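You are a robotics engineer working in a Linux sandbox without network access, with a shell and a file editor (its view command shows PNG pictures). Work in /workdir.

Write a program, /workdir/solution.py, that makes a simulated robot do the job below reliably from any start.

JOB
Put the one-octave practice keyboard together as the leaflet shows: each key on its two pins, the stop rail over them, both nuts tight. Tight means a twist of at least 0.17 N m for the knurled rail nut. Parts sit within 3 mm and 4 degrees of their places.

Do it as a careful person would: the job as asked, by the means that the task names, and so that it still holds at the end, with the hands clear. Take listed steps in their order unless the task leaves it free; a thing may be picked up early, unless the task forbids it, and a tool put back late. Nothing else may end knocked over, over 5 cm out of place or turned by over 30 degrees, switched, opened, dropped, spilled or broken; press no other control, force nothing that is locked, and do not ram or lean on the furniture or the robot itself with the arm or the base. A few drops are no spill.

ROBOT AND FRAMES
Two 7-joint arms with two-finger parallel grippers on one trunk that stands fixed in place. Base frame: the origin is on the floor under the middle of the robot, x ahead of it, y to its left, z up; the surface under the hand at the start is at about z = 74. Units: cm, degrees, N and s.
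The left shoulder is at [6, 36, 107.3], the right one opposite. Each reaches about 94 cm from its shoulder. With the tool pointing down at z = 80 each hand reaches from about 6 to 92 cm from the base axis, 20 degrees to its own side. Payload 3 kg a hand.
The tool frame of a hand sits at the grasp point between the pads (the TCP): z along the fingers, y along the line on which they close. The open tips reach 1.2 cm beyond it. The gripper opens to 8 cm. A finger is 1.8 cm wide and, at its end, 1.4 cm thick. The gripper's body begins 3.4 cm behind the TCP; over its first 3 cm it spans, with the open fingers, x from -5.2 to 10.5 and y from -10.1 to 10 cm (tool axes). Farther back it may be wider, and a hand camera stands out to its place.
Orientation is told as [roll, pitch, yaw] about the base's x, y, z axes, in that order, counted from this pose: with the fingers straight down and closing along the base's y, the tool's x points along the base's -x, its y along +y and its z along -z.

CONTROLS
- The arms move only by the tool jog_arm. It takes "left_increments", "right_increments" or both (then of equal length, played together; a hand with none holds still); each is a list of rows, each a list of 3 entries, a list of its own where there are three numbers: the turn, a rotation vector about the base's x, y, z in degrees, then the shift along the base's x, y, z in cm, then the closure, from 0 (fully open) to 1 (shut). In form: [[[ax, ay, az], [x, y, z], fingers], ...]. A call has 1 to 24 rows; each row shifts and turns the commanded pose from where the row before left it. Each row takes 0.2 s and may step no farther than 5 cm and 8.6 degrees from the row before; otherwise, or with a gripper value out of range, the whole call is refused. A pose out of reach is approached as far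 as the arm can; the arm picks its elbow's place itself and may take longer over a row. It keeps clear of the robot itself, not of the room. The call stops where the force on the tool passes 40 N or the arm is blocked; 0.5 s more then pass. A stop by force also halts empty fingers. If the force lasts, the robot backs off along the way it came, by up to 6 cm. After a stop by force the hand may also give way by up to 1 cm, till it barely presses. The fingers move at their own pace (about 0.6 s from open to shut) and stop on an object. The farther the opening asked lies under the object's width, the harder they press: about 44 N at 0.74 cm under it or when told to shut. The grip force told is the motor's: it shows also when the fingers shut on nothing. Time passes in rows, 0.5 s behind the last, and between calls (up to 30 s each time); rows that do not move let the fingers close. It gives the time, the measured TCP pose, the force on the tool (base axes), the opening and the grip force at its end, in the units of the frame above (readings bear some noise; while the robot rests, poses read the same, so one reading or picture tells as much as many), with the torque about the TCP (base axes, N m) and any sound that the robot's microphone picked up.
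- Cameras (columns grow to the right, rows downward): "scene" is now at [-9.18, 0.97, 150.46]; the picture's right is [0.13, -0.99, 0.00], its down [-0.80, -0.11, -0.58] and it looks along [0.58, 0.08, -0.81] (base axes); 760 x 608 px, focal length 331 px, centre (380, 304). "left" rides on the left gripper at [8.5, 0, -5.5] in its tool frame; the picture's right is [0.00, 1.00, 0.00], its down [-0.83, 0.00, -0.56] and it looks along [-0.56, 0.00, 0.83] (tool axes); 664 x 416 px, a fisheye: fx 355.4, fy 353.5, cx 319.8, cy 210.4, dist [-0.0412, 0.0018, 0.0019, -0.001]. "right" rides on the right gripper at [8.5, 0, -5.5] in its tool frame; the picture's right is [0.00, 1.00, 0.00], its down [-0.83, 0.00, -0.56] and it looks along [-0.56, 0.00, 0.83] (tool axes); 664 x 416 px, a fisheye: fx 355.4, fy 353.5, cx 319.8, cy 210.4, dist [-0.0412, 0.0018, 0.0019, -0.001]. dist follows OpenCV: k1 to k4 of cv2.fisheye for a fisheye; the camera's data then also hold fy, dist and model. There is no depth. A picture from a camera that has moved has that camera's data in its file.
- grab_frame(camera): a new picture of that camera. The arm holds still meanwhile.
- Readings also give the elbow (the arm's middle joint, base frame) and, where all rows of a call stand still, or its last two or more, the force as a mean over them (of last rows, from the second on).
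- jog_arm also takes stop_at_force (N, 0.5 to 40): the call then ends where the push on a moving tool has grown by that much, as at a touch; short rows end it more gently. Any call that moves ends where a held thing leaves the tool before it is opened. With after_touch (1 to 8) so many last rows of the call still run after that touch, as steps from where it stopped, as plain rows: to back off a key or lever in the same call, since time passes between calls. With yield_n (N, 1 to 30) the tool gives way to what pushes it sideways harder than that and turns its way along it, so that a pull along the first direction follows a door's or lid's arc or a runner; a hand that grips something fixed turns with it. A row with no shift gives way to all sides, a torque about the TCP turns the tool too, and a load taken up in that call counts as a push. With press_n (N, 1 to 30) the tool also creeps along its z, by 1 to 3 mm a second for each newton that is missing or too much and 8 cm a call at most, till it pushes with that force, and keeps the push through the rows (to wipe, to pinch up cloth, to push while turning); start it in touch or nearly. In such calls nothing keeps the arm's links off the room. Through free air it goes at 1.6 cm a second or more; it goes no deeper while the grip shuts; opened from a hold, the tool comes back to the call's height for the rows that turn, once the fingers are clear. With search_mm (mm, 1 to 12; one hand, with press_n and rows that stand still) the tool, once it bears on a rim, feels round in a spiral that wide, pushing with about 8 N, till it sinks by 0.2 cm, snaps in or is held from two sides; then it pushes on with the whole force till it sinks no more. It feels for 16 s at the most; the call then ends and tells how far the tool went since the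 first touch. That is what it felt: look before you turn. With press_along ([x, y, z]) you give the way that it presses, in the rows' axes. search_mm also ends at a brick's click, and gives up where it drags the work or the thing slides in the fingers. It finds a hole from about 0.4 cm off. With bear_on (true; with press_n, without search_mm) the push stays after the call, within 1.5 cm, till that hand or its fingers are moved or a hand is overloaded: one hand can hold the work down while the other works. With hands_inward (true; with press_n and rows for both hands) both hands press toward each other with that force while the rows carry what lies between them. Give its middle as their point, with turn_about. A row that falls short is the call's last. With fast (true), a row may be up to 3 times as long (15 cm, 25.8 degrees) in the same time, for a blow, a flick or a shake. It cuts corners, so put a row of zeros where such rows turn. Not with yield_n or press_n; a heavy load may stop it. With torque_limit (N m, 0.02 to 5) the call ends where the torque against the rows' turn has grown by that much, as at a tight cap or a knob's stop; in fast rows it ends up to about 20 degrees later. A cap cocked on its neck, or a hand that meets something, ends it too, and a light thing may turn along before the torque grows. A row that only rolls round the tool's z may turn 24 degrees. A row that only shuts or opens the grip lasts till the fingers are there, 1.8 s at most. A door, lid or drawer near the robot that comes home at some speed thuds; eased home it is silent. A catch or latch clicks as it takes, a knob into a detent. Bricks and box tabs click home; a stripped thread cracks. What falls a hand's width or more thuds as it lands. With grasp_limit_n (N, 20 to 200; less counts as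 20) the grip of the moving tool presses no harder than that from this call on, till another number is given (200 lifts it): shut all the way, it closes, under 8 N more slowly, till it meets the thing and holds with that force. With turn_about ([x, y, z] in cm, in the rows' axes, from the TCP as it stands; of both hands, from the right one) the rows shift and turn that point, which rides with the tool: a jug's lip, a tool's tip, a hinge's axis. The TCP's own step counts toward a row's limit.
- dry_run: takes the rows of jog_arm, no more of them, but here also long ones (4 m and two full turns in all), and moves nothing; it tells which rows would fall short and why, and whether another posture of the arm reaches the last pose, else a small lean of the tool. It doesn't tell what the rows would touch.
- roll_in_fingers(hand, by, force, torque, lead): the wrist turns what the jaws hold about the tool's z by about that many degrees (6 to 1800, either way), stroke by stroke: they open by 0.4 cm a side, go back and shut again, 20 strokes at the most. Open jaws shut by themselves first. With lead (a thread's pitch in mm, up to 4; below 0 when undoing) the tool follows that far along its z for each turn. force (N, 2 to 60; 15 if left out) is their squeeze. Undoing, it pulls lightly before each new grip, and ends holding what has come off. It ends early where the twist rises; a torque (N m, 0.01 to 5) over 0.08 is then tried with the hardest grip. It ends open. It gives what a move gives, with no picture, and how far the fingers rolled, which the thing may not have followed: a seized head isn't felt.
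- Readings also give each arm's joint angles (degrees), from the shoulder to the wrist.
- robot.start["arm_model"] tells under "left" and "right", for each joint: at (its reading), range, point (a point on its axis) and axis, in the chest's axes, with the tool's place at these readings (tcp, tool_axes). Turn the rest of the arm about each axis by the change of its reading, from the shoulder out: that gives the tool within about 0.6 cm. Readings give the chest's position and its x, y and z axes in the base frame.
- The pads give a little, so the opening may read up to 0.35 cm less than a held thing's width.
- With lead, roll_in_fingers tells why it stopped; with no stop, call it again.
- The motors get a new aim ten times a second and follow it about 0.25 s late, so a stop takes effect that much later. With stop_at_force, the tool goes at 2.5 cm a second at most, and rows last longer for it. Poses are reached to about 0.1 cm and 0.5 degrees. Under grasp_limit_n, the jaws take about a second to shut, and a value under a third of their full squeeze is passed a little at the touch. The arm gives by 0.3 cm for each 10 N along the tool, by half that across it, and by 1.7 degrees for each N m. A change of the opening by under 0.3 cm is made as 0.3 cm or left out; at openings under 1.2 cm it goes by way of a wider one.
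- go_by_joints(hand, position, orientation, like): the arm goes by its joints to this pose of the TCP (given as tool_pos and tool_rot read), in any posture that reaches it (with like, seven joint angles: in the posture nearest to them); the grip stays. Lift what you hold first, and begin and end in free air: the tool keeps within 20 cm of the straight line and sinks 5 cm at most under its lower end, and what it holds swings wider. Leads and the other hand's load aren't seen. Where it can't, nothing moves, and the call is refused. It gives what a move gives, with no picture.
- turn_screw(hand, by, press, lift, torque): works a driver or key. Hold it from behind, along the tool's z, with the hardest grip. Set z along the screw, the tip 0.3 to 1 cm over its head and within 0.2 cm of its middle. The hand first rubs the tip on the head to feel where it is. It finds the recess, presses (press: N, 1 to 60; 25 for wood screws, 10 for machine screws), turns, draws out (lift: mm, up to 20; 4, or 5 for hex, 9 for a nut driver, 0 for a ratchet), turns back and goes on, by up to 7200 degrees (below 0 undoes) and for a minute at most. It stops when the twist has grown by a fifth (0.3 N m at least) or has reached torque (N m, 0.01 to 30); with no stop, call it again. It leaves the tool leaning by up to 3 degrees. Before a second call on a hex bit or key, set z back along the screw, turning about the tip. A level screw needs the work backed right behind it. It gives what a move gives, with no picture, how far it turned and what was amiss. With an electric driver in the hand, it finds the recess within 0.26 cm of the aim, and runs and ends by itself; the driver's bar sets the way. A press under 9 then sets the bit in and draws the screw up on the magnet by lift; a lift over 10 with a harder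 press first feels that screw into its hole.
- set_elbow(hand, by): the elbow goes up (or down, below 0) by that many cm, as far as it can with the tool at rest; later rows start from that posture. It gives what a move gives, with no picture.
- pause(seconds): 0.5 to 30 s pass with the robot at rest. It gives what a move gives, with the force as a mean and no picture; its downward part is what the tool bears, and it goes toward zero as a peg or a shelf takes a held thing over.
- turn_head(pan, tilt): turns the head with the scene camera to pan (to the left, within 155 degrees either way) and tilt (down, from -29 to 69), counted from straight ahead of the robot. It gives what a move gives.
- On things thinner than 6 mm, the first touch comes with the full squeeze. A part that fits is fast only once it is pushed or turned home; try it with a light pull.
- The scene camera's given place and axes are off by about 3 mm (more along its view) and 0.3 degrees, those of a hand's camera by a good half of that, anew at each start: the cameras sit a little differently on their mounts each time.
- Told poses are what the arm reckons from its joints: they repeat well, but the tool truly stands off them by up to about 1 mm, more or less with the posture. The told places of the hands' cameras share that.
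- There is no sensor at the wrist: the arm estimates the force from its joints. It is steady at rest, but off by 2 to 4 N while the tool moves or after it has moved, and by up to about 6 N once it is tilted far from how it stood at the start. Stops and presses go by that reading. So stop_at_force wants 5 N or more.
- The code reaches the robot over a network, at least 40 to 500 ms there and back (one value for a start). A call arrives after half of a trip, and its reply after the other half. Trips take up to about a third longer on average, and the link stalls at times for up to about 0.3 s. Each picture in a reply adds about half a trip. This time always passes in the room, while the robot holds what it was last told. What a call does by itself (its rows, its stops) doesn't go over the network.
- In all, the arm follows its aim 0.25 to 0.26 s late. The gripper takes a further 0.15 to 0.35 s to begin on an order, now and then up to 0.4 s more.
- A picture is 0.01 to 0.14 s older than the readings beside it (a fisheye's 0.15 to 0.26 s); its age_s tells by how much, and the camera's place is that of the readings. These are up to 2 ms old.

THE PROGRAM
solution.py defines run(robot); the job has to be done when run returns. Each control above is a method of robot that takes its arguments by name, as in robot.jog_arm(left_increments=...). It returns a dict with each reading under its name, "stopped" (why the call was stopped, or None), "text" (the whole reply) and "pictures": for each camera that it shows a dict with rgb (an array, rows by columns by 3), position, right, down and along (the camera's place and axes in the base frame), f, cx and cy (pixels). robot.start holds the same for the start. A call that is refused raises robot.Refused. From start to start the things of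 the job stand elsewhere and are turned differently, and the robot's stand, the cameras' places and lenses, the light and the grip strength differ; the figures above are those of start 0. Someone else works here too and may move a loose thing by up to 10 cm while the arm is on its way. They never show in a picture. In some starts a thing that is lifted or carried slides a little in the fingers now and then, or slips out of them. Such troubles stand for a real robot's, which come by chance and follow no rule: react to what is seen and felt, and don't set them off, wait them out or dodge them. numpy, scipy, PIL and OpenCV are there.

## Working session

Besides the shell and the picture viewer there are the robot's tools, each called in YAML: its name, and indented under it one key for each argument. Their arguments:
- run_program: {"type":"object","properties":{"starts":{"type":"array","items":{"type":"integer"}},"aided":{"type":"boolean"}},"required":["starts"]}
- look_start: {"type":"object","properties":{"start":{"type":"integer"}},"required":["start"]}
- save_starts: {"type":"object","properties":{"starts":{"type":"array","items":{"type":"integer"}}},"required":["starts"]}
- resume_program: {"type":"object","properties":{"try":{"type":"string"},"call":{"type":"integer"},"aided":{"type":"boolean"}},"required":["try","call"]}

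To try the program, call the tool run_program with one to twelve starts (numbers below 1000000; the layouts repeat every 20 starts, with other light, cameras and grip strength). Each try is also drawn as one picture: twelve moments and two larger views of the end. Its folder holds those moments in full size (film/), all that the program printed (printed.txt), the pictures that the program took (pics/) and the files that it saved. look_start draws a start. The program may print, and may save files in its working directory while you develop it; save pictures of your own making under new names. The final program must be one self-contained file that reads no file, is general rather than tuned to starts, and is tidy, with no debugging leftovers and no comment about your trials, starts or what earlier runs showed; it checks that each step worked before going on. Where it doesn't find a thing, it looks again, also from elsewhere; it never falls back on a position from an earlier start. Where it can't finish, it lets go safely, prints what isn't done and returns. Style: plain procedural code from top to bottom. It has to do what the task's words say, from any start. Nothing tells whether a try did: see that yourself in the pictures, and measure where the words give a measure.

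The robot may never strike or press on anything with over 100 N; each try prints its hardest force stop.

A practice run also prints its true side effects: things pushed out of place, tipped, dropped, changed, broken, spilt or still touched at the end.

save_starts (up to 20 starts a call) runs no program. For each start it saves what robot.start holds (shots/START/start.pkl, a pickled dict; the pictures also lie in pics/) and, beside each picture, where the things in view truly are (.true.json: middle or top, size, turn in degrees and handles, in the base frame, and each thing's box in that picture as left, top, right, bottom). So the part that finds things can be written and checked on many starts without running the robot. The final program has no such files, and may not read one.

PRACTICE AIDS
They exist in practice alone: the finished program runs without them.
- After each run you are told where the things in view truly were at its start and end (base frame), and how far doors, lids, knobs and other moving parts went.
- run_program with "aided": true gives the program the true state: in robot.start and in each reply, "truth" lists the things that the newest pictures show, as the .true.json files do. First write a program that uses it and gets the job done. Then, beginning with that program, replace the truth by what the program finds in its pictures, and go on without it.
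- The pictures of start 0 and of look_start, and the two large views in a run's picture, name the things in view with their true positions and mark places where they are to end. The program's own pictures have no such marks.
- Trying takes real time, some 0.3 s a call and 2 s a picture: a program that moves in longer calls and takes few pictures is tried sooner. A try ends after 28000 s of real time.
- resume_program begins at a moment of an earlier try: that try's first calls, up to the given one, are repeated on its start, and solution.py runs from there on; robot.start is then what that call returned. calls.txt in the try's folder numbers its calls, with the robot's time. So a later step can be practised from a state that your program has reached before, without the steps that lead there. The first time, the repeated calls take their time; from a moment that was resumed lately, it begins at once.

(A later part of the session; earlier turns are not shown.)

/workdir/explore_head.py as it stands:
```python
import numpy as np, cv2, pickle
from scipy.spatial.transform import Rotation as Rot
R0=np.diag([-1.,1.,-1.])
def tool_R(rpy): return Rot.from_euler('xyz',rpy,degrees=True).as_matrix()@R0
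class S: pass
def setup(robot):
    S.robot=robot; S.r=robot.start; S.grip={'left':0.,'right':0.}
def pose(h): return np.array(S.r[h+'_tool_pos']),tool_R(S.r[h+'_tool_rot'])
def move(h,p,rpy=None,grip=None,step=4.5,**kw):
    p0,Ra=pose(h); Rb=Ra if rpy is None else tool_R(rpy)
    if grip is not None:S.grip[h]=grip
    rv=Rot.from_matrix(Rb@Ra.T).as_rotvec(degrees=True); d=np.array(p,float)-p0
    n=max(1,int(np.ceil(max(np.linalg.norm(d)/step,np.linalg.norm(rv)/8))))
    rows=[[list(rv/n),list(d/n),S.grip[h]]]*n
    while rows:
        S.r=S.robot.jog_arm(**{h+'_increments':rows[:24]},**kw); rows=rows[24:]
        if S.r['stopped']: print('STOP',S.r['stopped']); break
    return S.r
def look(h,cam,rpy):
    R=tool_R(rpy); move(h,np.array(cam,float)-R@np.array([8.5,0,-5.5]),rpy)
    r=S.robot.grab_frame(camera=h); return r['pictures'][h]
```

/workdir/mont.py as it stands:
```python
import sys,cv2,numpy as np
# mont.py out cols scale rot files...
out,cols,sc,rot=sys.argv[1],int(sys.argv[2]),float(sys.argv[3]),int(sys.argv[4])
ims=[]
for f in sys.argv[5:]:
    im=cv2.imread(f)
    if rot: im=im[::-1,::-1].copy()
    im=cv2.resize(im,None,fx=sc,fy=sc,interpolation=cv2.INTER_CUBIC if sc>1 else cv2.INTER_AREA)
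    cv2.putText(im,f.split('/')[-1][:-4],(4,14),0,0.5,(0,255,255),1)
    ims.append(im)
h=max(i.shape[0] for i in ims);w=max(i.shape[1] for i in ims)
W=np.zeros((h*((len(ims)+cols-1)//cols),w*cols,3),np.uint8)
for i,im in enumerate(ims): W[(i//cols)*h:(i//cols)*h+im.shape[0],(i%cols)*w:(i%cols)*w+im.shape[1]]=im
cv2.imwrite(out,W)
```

View /workdir/tmp/a.png

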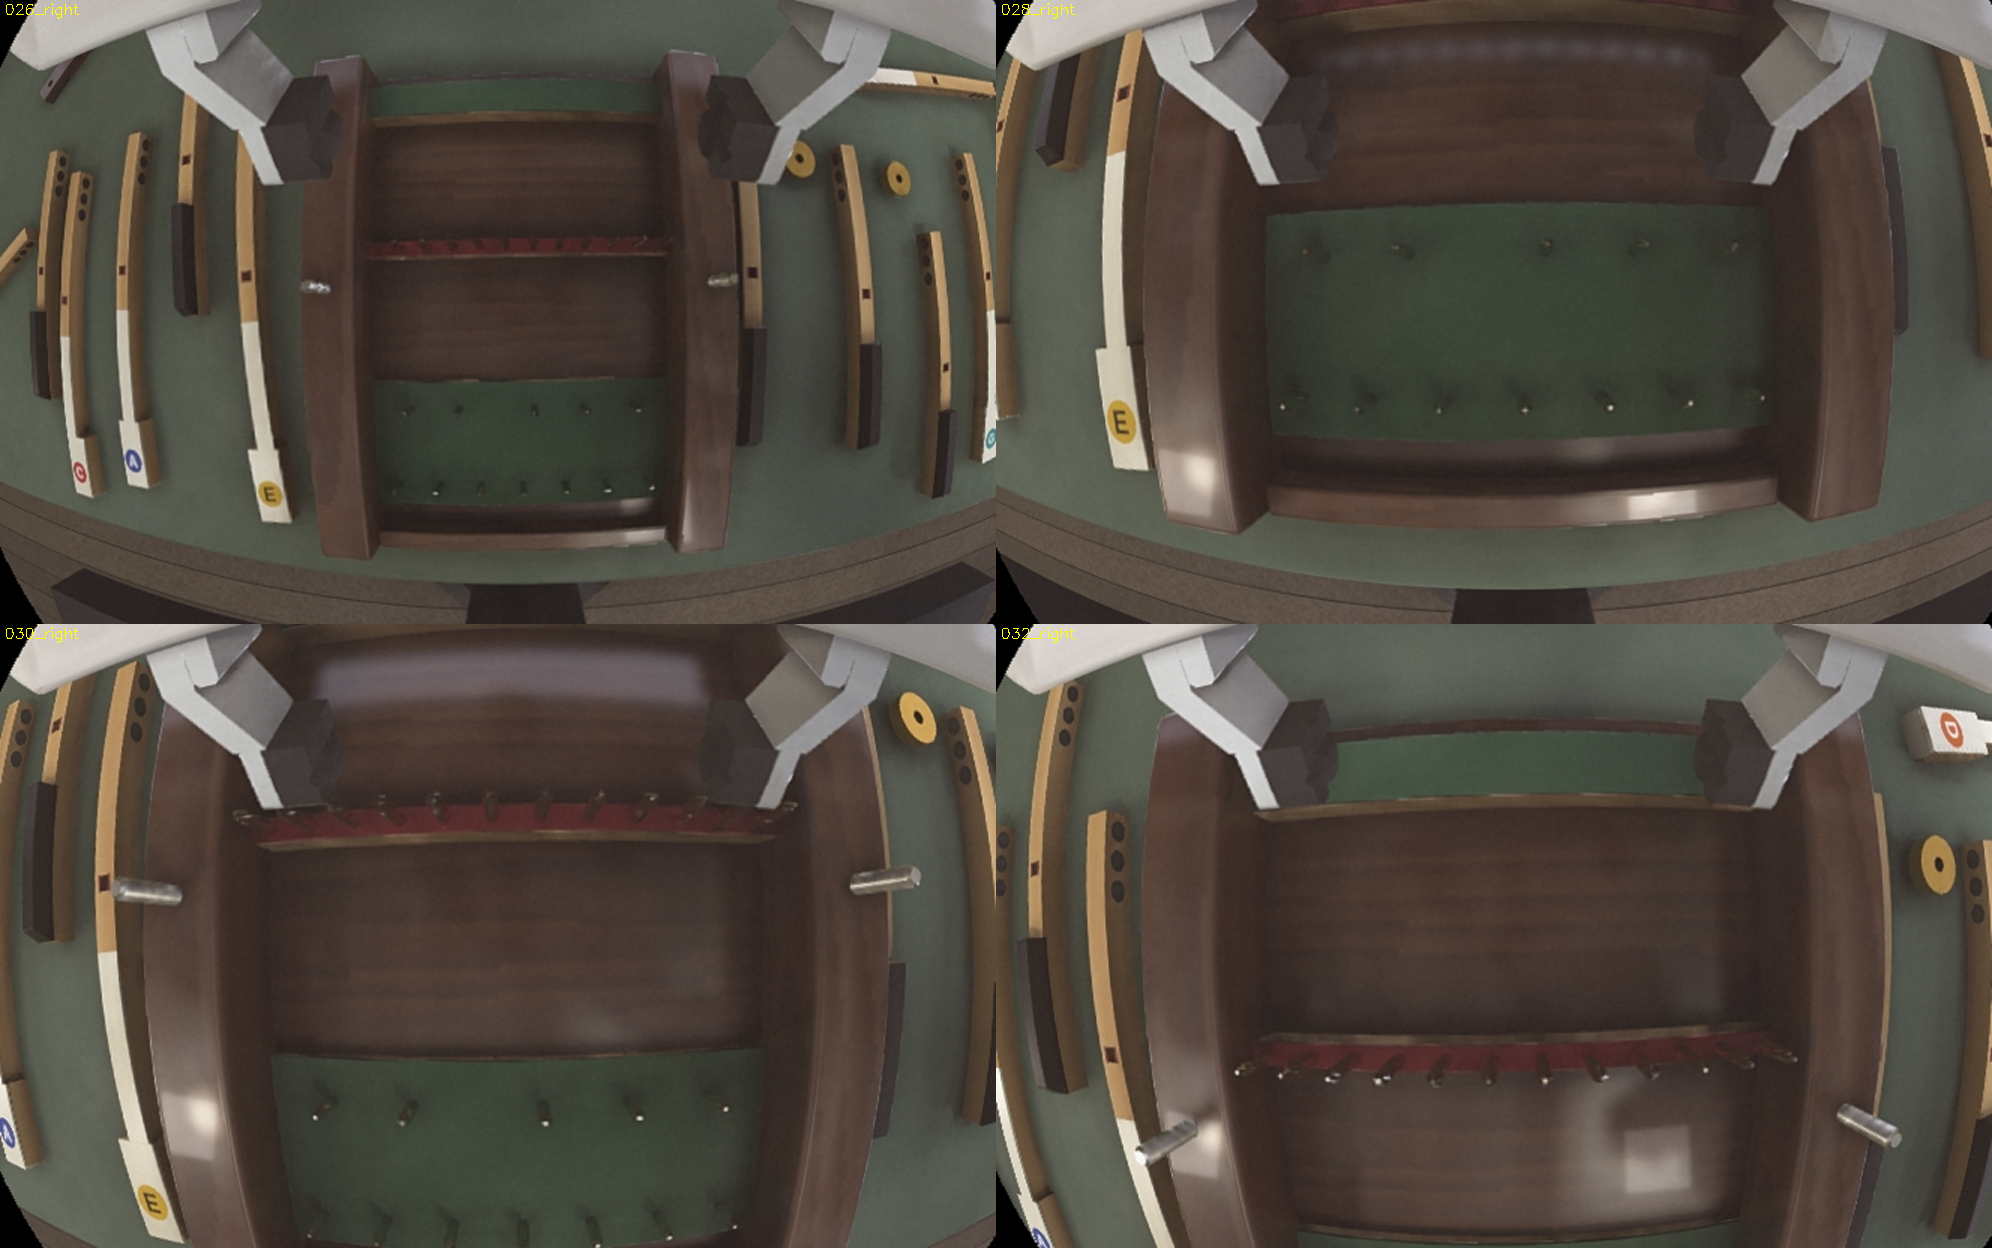

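View /workdir/tmp/b.png

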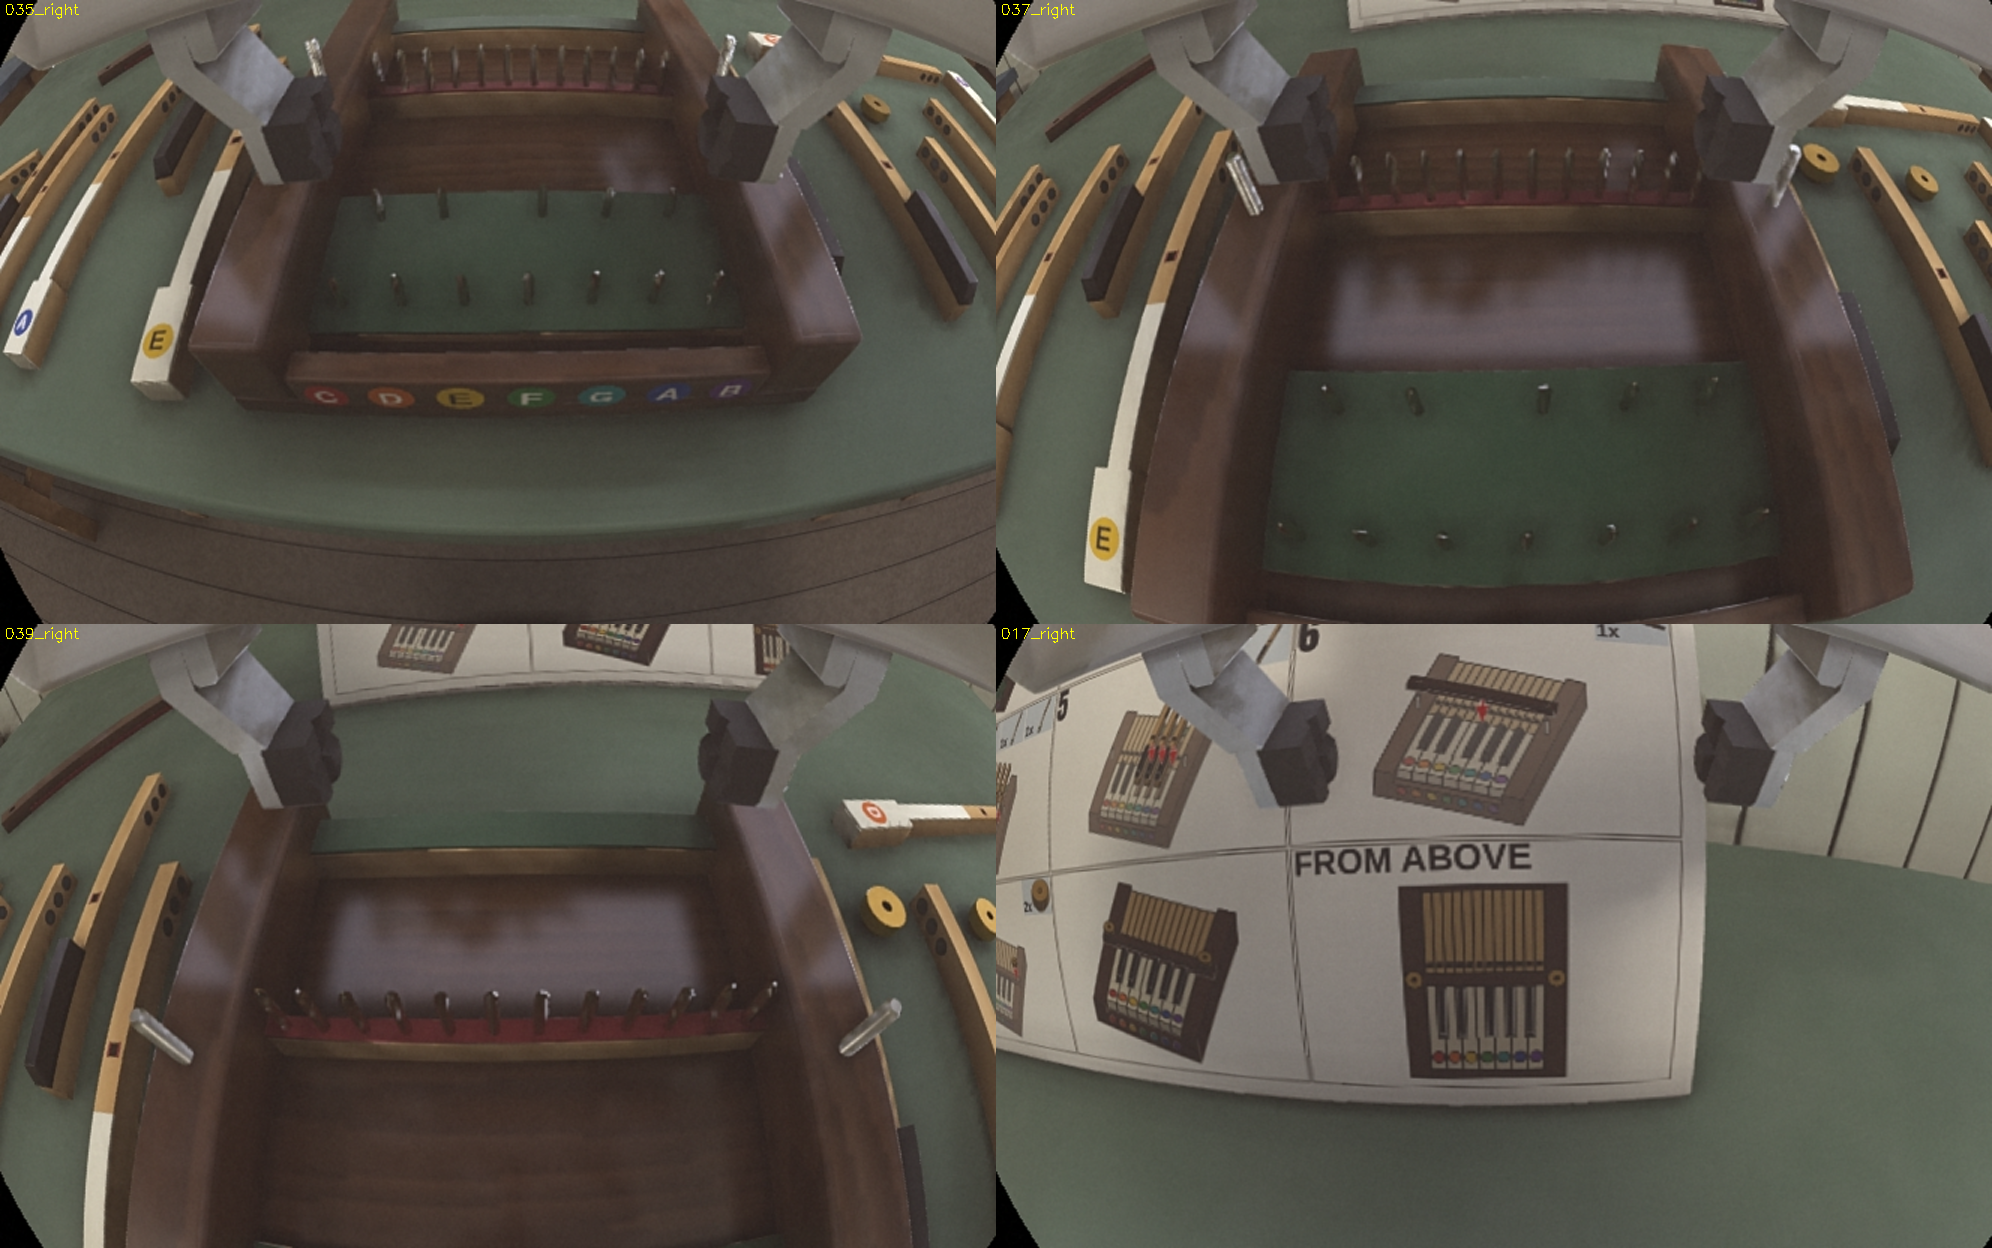

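```bash
cd /workdir; cat explore_head.py > solution.py; cat >> solution.py <<'EOF'
def still(h,g,n=4):
    S.grip[h]=g
    S.r=S.robot.jog_arm(**{h+'_increments':[[[0,0,0],[0,0,0],g]]*n}); return S.r
def rep(h,t=''): print(t,S.r[h+'_tool_pos'],S.r[h+'_tool_rot'],S.r[h+'_finger_gap'],S.r[h+'_gripper_force'],S.r[h+'_wrist_force'],S.r[h+'_torque'],S.r['stopped'])
def run(robot):
    setup(robot)
    print(robot.start.get('truth'))
    # close views of keys
    for c,rpy in [([40,32,90],[0,34,0]),([50,32,90],[0,34,0])]:
        look('left',c,rpy)
    move('left',[47,28.9,84],[0,0,1],grip=0.55)
    robot.grab_frame(camera='left')
    move('left',[47,28.9,75.9],[0,0,1],stop_at_force=10); rep('left')
    robot.grab_frame(camera='left')
    still('left',1.0); rep('left','gripped')
    robot.grab_frame(camera='left')
    move('left',[47,28.9,90],[0,0,1]); rep('left','lifted')
    robot.grab_frame(camera='left')
    move('left',[47,12,100],[0,0,0]); rep('left')
    # side view by right camera
    look('right',[47,-6,101],[0,-50,90]); rep('right')
    look('right',[39,-3,101],[0,-50,90]); rep('right')
    move('right',[42,-20,105],[0,0,0])
    move('left',[47,8,100],[-75,0,0]); rep('left')
    look('right',[48,-9,102],[0,-45,90]); rep('right')
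    look('right',[39,-9,102],[0,-45,90]); rep('right')
    r=robot.grab_frame(camera='scene'); print(r.get('truth'))
    move('right',[42,-20,105],[0,0,0])
    move('left',[47,28.9,90],[0,0,1])
    move('left',[47,28.9,75.9],[0,0,1],stop_at_force=10); rep('left')
    still('left',0.55)
    move('left',[47,28.9,90],[0,0,1])
    # black key
    move('left',[53,23.1,84],[0,0,6])
    move('left',[53,23.1,75.9],[0,0,6],stop_at_force=10); rep('left')
    still('left',1.0); rep('left','gripped')
    move('left',[53,23.1,90],[0,0,6])
    robot.grab_frame(camera='left')
    move('left',[47,12,100],[0,0,0]); rep('left')
    look('right',[45,-5,101],[0,-50,90]); rep('right')
    move('right',[42,-20,105],[0,0,0])
    move('left',[47,8,100],[-75,0,0]); rep('left')
    look('right',[45,-9,102],[0,-45,90]); rep('right')
    move('right',[42,-20,105],[0,0,0])
    move('left',[53,23.1,90],[0,0,6])
    move('left',[53,23.1,75.9],[0,0,6],stop_at_force=10); rep('left')
    still('left',0.55)
    move('left',[53,23.1,90],[0,0,6])
    # rail
    look('left',[73.1,36.8,92],[0,34,45])
    move('left',[73.1,36.8,86],[0,0,-45])
    move('left',[73.1,36.8,75.5],[0,0,-45],stop_at_force=10); rep('left')
    still('left',1.0); rep('left','gripped')
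    move('left',[73.1,36.8,92],[0,0,-45])
    robot.grab_frame(camera='left')
    move('left',[47,20,100],[0,0,0]); rep('left')
    move('left',[47,8,100],[-75,0,0]); rep('left')
    look('right',[47,-9,102],[0,-45,90]); rep('right')
    look('right',[40,-9,102],[0,-45,90]); rep('right')
    move('right',[42,-20,105],[0,0,0])
    move('left',[55,30,100],[0,0,0]); rep('left')
    move('left',[73.1,36.8,90],[0,0,-45])
    move('left',[73.1,36.8,75.5],[0,0,-45],stop_at_force=10); rep('left')
    still('left',0.55)
    move('left',[73.1,36.8,92],[0,0,-45])
    # nut
    look('right',[54.5,-26.6,89],[0,34,0])
    move('right',[54.5,-26.6,79.5],[0,0,0])
    robot.grab_frame(camera='right')
    move('right',[54.5,-26.6,90],[0,0,0])
EOF
```

```text
(no output)
```

run_program:
  starts: [0]
  aided: true

```text
start 0: the program ran to its end; ended at 132 s after 70 calls; force stops 1, the hardest at 45 N; side effects: none; picture: runs/003_start0/film.png
truly, at the start (base frame, cm): keyboard frame middle [45.4, 0.9, 78.0], turned -89.0 degrees; yellow-dotted white key middle [44.4, 17.6, 74.9], turned -85.0 degrees; black key middle [55.1, 23.3, 75.4], turned -84.0 degrees; blue-dotted white key middle [45.2, 28.9, 74.9], turned -89.0 degrees; red-dotted white key middle [43.1, 35.7, 74.9], turned -91.0 degrees; black key middle [48.2, 39.9, 75.4], turned -90.0 degrees; green-dotted white key middle [45.2, 54.3, 74.9], turned -152.0 degrees; black key middle [47.1, -13.0, 75.4], turned -90.0 degrees; purple-dotted white key middle [53.8, -47.4, 74.9], turned 93.0 degrees; black key middle [45.9, -22.1, 75.4], turned -86.0 degrees; orange-dotted white key middle [63.3, -30.5, 74.9], turned -171.0 degrees; black key middle [40.4, -31.1, 75.4], turned -83.0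 degrees; teal-dotted white key middle [44.9, -37.7, 74.9], turned -83.0 degrees; key stop rail middle [73.1, 36.8, 74.7], turned -45.0 degrees; knurled rail nut middle [54.5, -26.6, 74.7], turned 169.0 degrees; knurled rail nut middle [54.9, -17.3, 74.7], turned 33.0 degrees
truly, at the end (base frame, cm): keyboard frame middle [45.4, 0.9, 78.0], turned -89.0 degrees; yellow-dotted white key middle [44.4, 17.6, 74.9], turned -85.0 degrees; black key middle [55.1, 23.3, 75.4], turned -84.0 degrees; blue-dotted white key middle [45.1, 29.0, 74.9], turned -89.0 degrees; red-dotted white key middle [43.1, 35.7, 74.9], turned -91.0 degrees; black key middle [48.2, 39.9, 75.4], turned -90.0 degrees; green-dotted white key middle [45.2, 54.3, 74.9], turned -152.0 degrees; black key middle [47.1, -13.0, 75.4], turned -90.0 degrees; purple-dotted white key middle [53.8, -47.4, 74.9], turned 93.0 degrees; black key middle [45.9, -22.1, 75.4], turned -86.0 degrees; orange-dotted white key middle [63.3, -30.5, 74.9], turned -171.0 degrees; black key middle [40.4, -31.1, 75.4], turned -83.0 degrees; teal-dotted white key middle [44.9, -37.7, 74.9], turned -83.0 degrees; key stop rail middle [73.1, 36.9, 74.7], turned -45.0 degrees; knurled rail nut middle [54.5, -26.6, 74.7], turned 169.0 degrees; knurled rail nut middle [54.9, -17.3, 74.7], turned 33.0 degrees
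 0, 'foot_top_z': [74.0, 75.8]}, {'name': 'black key', 'centre': [45.9, -22.1, 75.4], 'size': [1.2, 20.8, 2.9], 'yaw': -86.0, 'tilt': 0, 'foot_top_z': [74.0, 76.9]}, {'name': 'orange-dotted white key', 'centre': [63.3, -30.5, 74.9], 'size': [2.2, 26.0, 1.8], 'yaw': -171.0, 'tilt': 0, 'foot_top_z': [74.0, 75.8]}, {'name': 'black key', 'centre': [40.4, -31.1, 75.4], 'size': [1.2, 20.8, 2.9], 'yaw': -83.0, 'tilt': 0, 'foot_top_z': [74.0, 76.9]}, {'name': 'teal-dotted white key', 'centre': [44.9, -37.7, 74.9], 'size': [2.2, 26.0, 1.8], 'yaw': -83.0, 'tilt': 0, 'foot_top_z': [74.0, 75.8]}, {'name': 'key stop rail', 'centre': [73.1, 36.8, 74.7], 'size': [22.8, 1.8, 1.4], 'yaw': -45.0, 'tilt': 0, 'foot_top_z': [74.0, 75.4]}, {'name': 'knurled rail nut', 'centre': [54.5, -26.6, 74.7], 'size': [2.5, 2.5, 1.5], 'yaw': 169.0, 'tilt': 0, 'foot_top_z': [74.0, 75.5]}, {'name': 'knurled rail nut', 'centre': [54.9, -17.3, 74.7], 'size': [2.5, 2.5, 1.5], 'yaw': 33.0, 'tilt': 0, 'foot_top_z': [74.0, 75.5]}]
 [46.94, 28.88, 75.93] [0.2, 0.0, 1.0] 1.19 44.1 [-1.2, 0.4, 0.2] [-0.05, -0.08, 0.1] None
 [53.0, 23.11, 75.91] [0.0, -0.4, 6.0] 3.59 0.1 [-1.3, 0.1, 0.7] [-0.01, -0.18, 0.02] None
gripped [52.99, 23.12, 75.9] [0.0, -0.4, 6.0] 1.16 43.6 [-0.9, 0.3, 0.7] [0.0, -0.18, 0.04] None
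 [47.02, 11.98, 100.08] [0.0, 0.0, -0.1] 1.16 43.9 [-1.5, 0.9, -0.8] [0.0, -0.16, -0.16] None
 [45.48, 3.76, 104.37] [-1.0, -52.7, 89.5] 8.0 0.0 [-0.2, -24.7, 6.6] [1.32, -0.24, -0.5] None
 [47.1, 7.89, 100.02] [-75.0, -0.1, 0.2] 1.16 43.9 [0.5, 1.5, -2.8] [-0.54, 0.14, 0.37] None
 [45.05, 0.95, 104.12] [-0.6, -45.3, 90.6] 8.0 0.0 [0.4, -1.4, 3.0] [-0.2, 0.04, -0.18] None
 [53.0, 23.1, 75.93] [0.0, -0.3, 6.1] 1.16 44.1 [-1.4, 1.1, 1.3] [0.04, -0.34, -0.03] None
 [73.09, 36.79, 75.53] [0.0, 0.0, -45.0] 3.55 0.0 [-1.0, 0.6, 0.3] [-0.02, -0.2, 0.0] None
gripped [73.08, 36.8, 75.54] [0.0, 0.0, -45.0] 1.71 44.3 [-1.0, 0.6, 0.2] [-0.03, -0.2, 0.0] None
 [47.0, 19.97, 100.17] [0.0, -0.6, 0.2] 1.71 44.1 [0.1, 2.0, -0.4] [-0.19, 0.0, 0.01] None
 [47.08, 8.05, 99.95] [-75.1, 0.1, -0.2] 1.71 44.4 [0.8, 2.0, -2.6] [-0.49, 0.14, 0.16] None
 [47.02, 0.89, 104.16] [0.2, -44.8, 90.2] 8.0 0.0 [-0.8, 0.1, 2.4] [-0.27, -0.12, -0.17] None
 [39.97, 0.8, 104.1] [0.0, -45.0, 89.3] 8.0 0.1 [0.4, -0.2, 2.6] [-0.24, 0.12, -0.12] None
 [55.11, 29.92, 100.04] [-0.1, 0.0, 0.1] 1.71 44.0 [-1.4, -0.8, -0.7] [0.09, -0.24, -0.05] None
 [73.17, 36.86, 75.56] [-0.2, -0.1, -45.1] 1.71 43.9 [-0.6, 1.4, 0.7] [-0.3, -0.17, -0.04] None
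```

```bash
cd /workdir; p=runs/003_start0/pics; ls $p/*.png | xargs -n1 basename | tr '\n' ' '; cut -c1-200 runs/003_start0/printed.txt; f=($(ls $p/*.png | grep -v 000_)); python3 mont.py tmp/a.png 3 1 1 ${f[@]:0:12};  python3 mont.py tmp/b.png 3 1 1 ${f[@]:12:12}
```

```text
000_left.png 000_right.png 000_scene.png 002_left.png 004_left.png 007_left.png 009_left.png 012_left.png 014_left.png 018_right.png 020_right.png 025_right.png 028_right.png 029_scene.png 042_left.png 046_right.png 051_right.png 061_left.png 067_left.png 073_right.png 075_right.png 085_right.png 088_right.png [{'name': 'keyboard frame', 'centre': [45.4, 0.9, 78.0], 'size': [22.8, 28.2, 8.1], 'yaw': -89.0, 'tilt': 0, 'foot_top_z': [74.0, 82.1]}, {'name': 'yellow-dotted white key', 'centre': [44.4, 17.6, 74.
 [46.98, 28.94, 75.87] [0.2, 0.1, 1.1] 3.59 0.1 [-0.3, 1.6, 1.6] [-0.21, -0.06, -0.05] None
gripped [46.96, 28.95, 75.86] [0.2, 0.0, 1.1] 1.19 43.9 [-0.2, 1.5, 1.7] [-0.2, -0.06, -0.04] None
lifted [46.98, 28.85, 90.07] [0.1, 0.3, 1.0] 1.19 43.8 [-0.3, -1.1, -0.4] [0.1, -0.15, -0.05] None
 [46.99, 12.05, 100.01] [0.1, 0.1, -0.2] 1.19 44.4 [-1.1, 0.3, 0.0] [-0.01, -0.14, 0.01] None
 [47.45, 3.05, 104.5] [0.1, -51.5, 89.6] 8.0 0.1 [2.6, -15.4, 11.4] [0.74, 0.26, -0.08] None
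STOP stopped in row 3 (left hand): the force on the tool passed its limit at 45 N (the readings are from after the stop) (hand on the other arm); the commanded pose is now the measured one
 [43.62, 4.09, 104.64] [1.3, -53.4, 87.2] 8.0 0.1 [1.3, -2.1, 2.9] [-0.26, 0.36, -0.07] stopped in row 3 (left hand): the force on the tool passed its limit at 45 N (the readings are from after the st
 [47.09, 8.0, 100.07] [-74.9, -0.3, -0.2] 1.19 43.9 [-0.2, 2.5, -3.8] [-0.75, 0.14, 0.36] None
 [48.07, 0.98, 104.04] [-0.4, -44.8, 90.5] 8.0 0.1 [-0.7, -0.2, 2.2] [-0.24, -0.12, -0.16] None
 [38.95, 0.82, 104.08] [0.3, -45.0, 89.6] 8.0 0.0 [0.0, 1.0, 2.6] [-0.18, 0.12, -0.09] None
[{'name': 'keyboard frame', 'centre': [45.4, 0.9, 78.0], 'size': [22.8, 28.2, 8.1], 'yaw': -89.0, 'tilt': 0, 'foot_top_z': [74.0, 82.1]}, {'name': 'yellow-dotted white key', 'centre': [44.4, 17.6, 74.
 [46.94, 28.88, 75.93] [0.2, 0.0, 1.0] 1.19 44.1 [-1.2, 0.4, 0.2] [-0.05, -0.08, 0.1] None
 [53.0, 23.11, 75.91] [0.0, -0.4, 6.0] 3.59 0.1 [-1.3, 0.1, 0.7] [-0.01, -0.18, 0.02] None
gripped [52.99, 23.12, 75.9] [0.0, -0.4, 6.0] 1.16 43.6 [-0.9, 0.3, 0.7] [0.0, -0.18, 0.04] None
 [47.02, 11.98, 100.08] [0.0, 0.0, -0.1] 1.16 43.9 [-1.5, 0.9, -0.8] [0.0, -0.16, -0.16] None
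 [45.48, 3.76, 104.37] [-1.0, -52.7, 89.5] 8.0 0.0 [-0.2, -24.7, 6.6] [1.32, -0.24, -0.5] None
 [47.1, 7.89, 100.02] [-75.0, -0.1, 0.2] 1.16 43.9 [0.5, 1.5, -2.8] [-0.54, 0.14, 0.37] None
 [45.05, 0.95, 104.12] [-0.6, -45.3, 90.6] 8.0 0.0 [0.4, -1.4, 3.0] [-0.2, 0.04, -0.18] None
 [53.0, 23.1, 75.93] [0.0, -0.3, 6.1] 1.16 44.1 [-1.4, 1.1, 1.3] [0.04, -0.34, -0.03] None
 [73.09, 36.79, 75.53] [0.0, 0.0, -45.0] 3.55 0.0 [-1.0, 0.6, 0.3] [-0.02, -0.2, 0.0] None
gripped [73.08, 36.8, 75.54] [0.0, 0.0, -45.0] 1.71 44.3 [-1.0, 0.6, 0.2] [-0.03, -0.2, 0.0] None
 [47.0, 19.97, 100.17] [0.0, -0.6, 0.2] 1.71 44.1 [0.1, 2.0, -0.4] [-0.19, 0.0, 0.01] None
 [47.08, 8.05, 99.95] [-75.1, 0.1, -0.2] 1.71 44.4 [0.8, 2.0, -2.6] [-0.49, 0.14, 0.16] None
 [47.02, 0.89, 104.16] [0.2, -44.8, 90.2] 8.0 0.0 [-0.8, 0.1, 2.4] [-0.27, -0.12, -0.17] None
 [39.97, 0.8, 104.1] [0.0, -45.0, 89.3] 8.0 0.1 [0.4, -0.2, 2.6] [-0.24, 0.12, -0.12] None
 [55.11, 29.92, 100.04] [-0.1, 0.0, 0.1] 1.71 44.0 [-1.4, -0.8, -0.7] [0.09, -0.24, -0.05] None
 [73.17, 36.86, 75.56] [-0.2, -0.1, -45.1] 1.71 43.9 [-0.6, 1.4, 0.7] [-0.3, -0.17, -0.04] None
```

View /workdir/tmp/a.png

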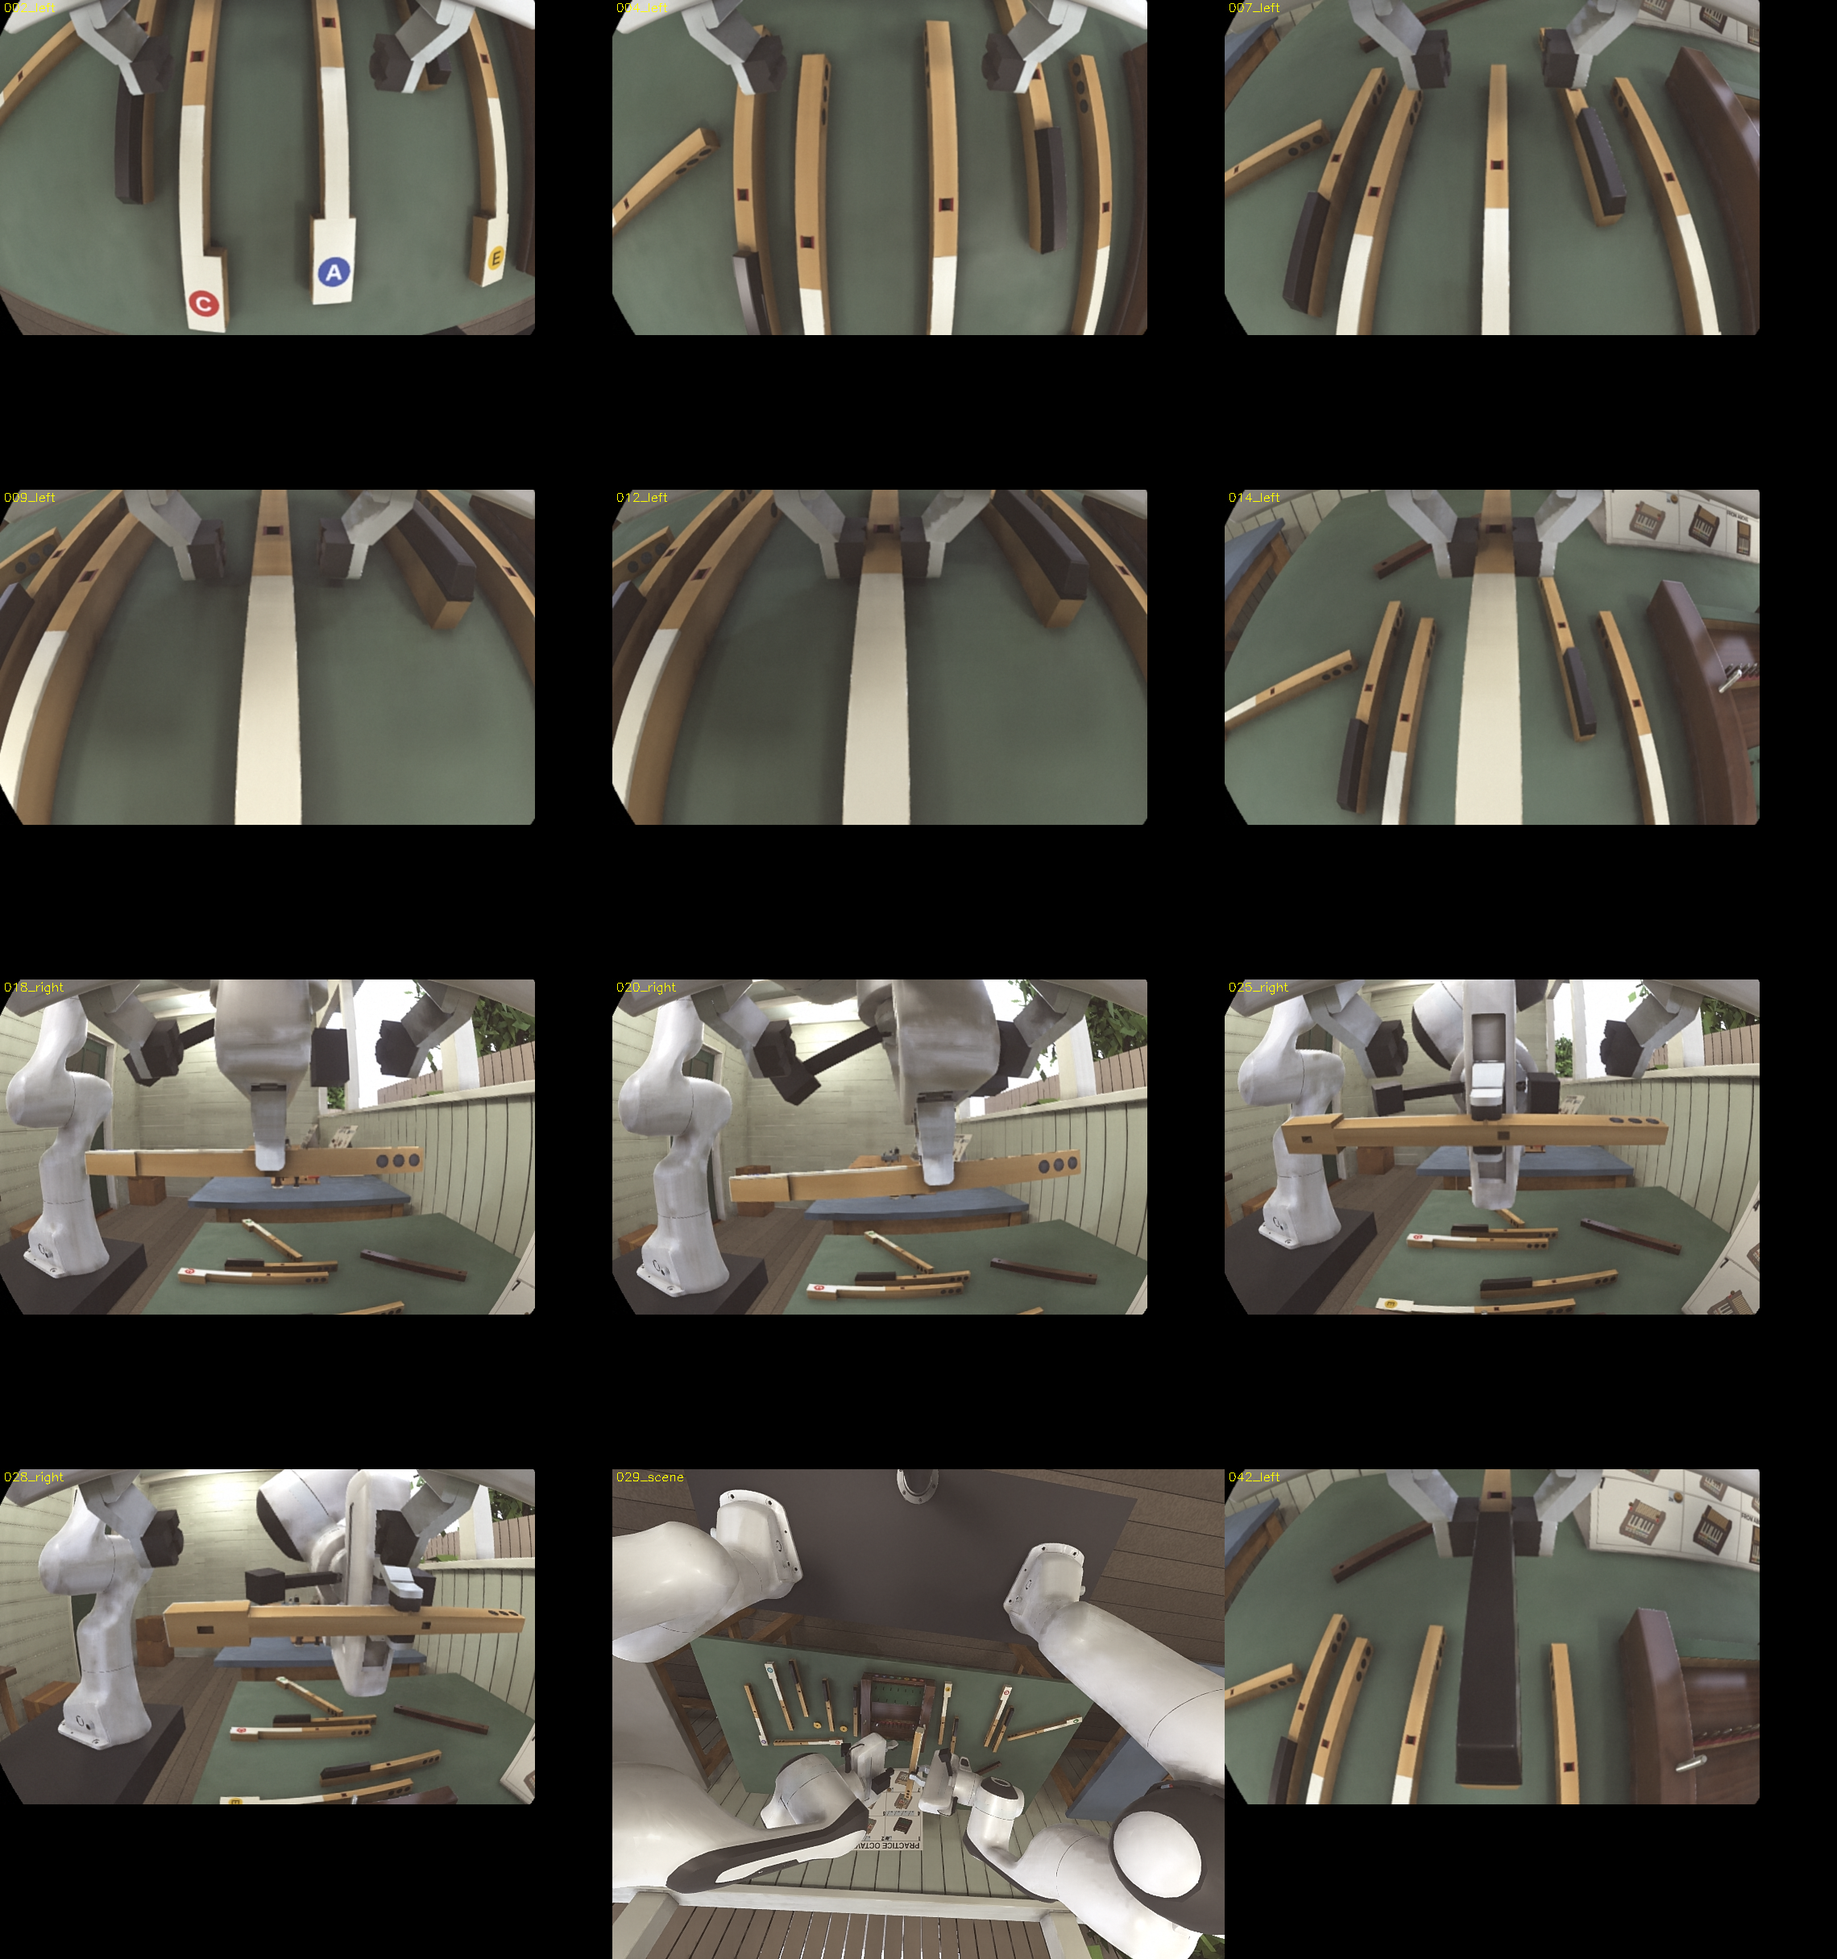

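```bash
cd /workdir; p=runs/003_start0/pics; python3 mont.py tmp/b.png 3 1 1 $p/046_right.png $p/051_right.png $p/061_left.png $p/067_left.png $p/073_right.png $p/075_right.png $p/085_right.png $p/088_right.png
cat > crop.py <<'EOF'
import sys,cv2,numpy as np
# crop.py out cols scale  file:x0,y0,x1,y1 ...   (unrotated coordinates, grid ticks)
out,cols,sc=sys.argv[1],int(sys.argv[2]),int(sys.argv[3]);ims=[]
for a in sys.argv[4:]:
    f,b=a.split(':');x0,y0,x1,y1=map(int,b.split(','))
    im=cv2.imread(f)[y0:y1,x0:x1];im=cv2.resize(im,None,fx=sc,fy=sc,interpolation=cv2.INTER_CUBIC)
    im=(255*(im/255.)**0.7).astype(np.uint8)
    for x in range((x0+9)//10*10,x1,10):
        X=int((x-x0+.5)*sc);cv2.line(im,(X,0),(X,6),(0,255,255));
        if x%20==0:cv2.putText(im,str(x),(X-10,18),0,.4,(0,255,255))
    for y in range((y0+9)//10*10,y1,10):
        Y=int((y-y0+.5)*sc);cv2.line(im,(0,Y),(6,Y),(0,255,255));cv2.putText(im,str(y),(8,Y+4),0,.4,(0,255,255))
    ims.append(im)
h=max(i.shape[0] for i in ims);w=max(i.shape[1] for i in ims)
W=np.zeros((h*((len(ims)+cols-1)//cols),w*cols,3),np.uint8)
for i,im in enumerate(ims): W[(i//cols)*h:(i//cols)*h+im.shape[0],(i%cols)*w:(i%cols)*w+im.shape[1]]=im
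cv2.imwrite(out,W)
EOF
python3 crop.py tmp/a.png 2 5 $p/018_right.png:250,150,410,310 $p/025_right.png:260,170,420,330 $p/088_right.png:150,240,320,400 $p/012_left.png:230,270,420,416
```

```text
(no output)
```

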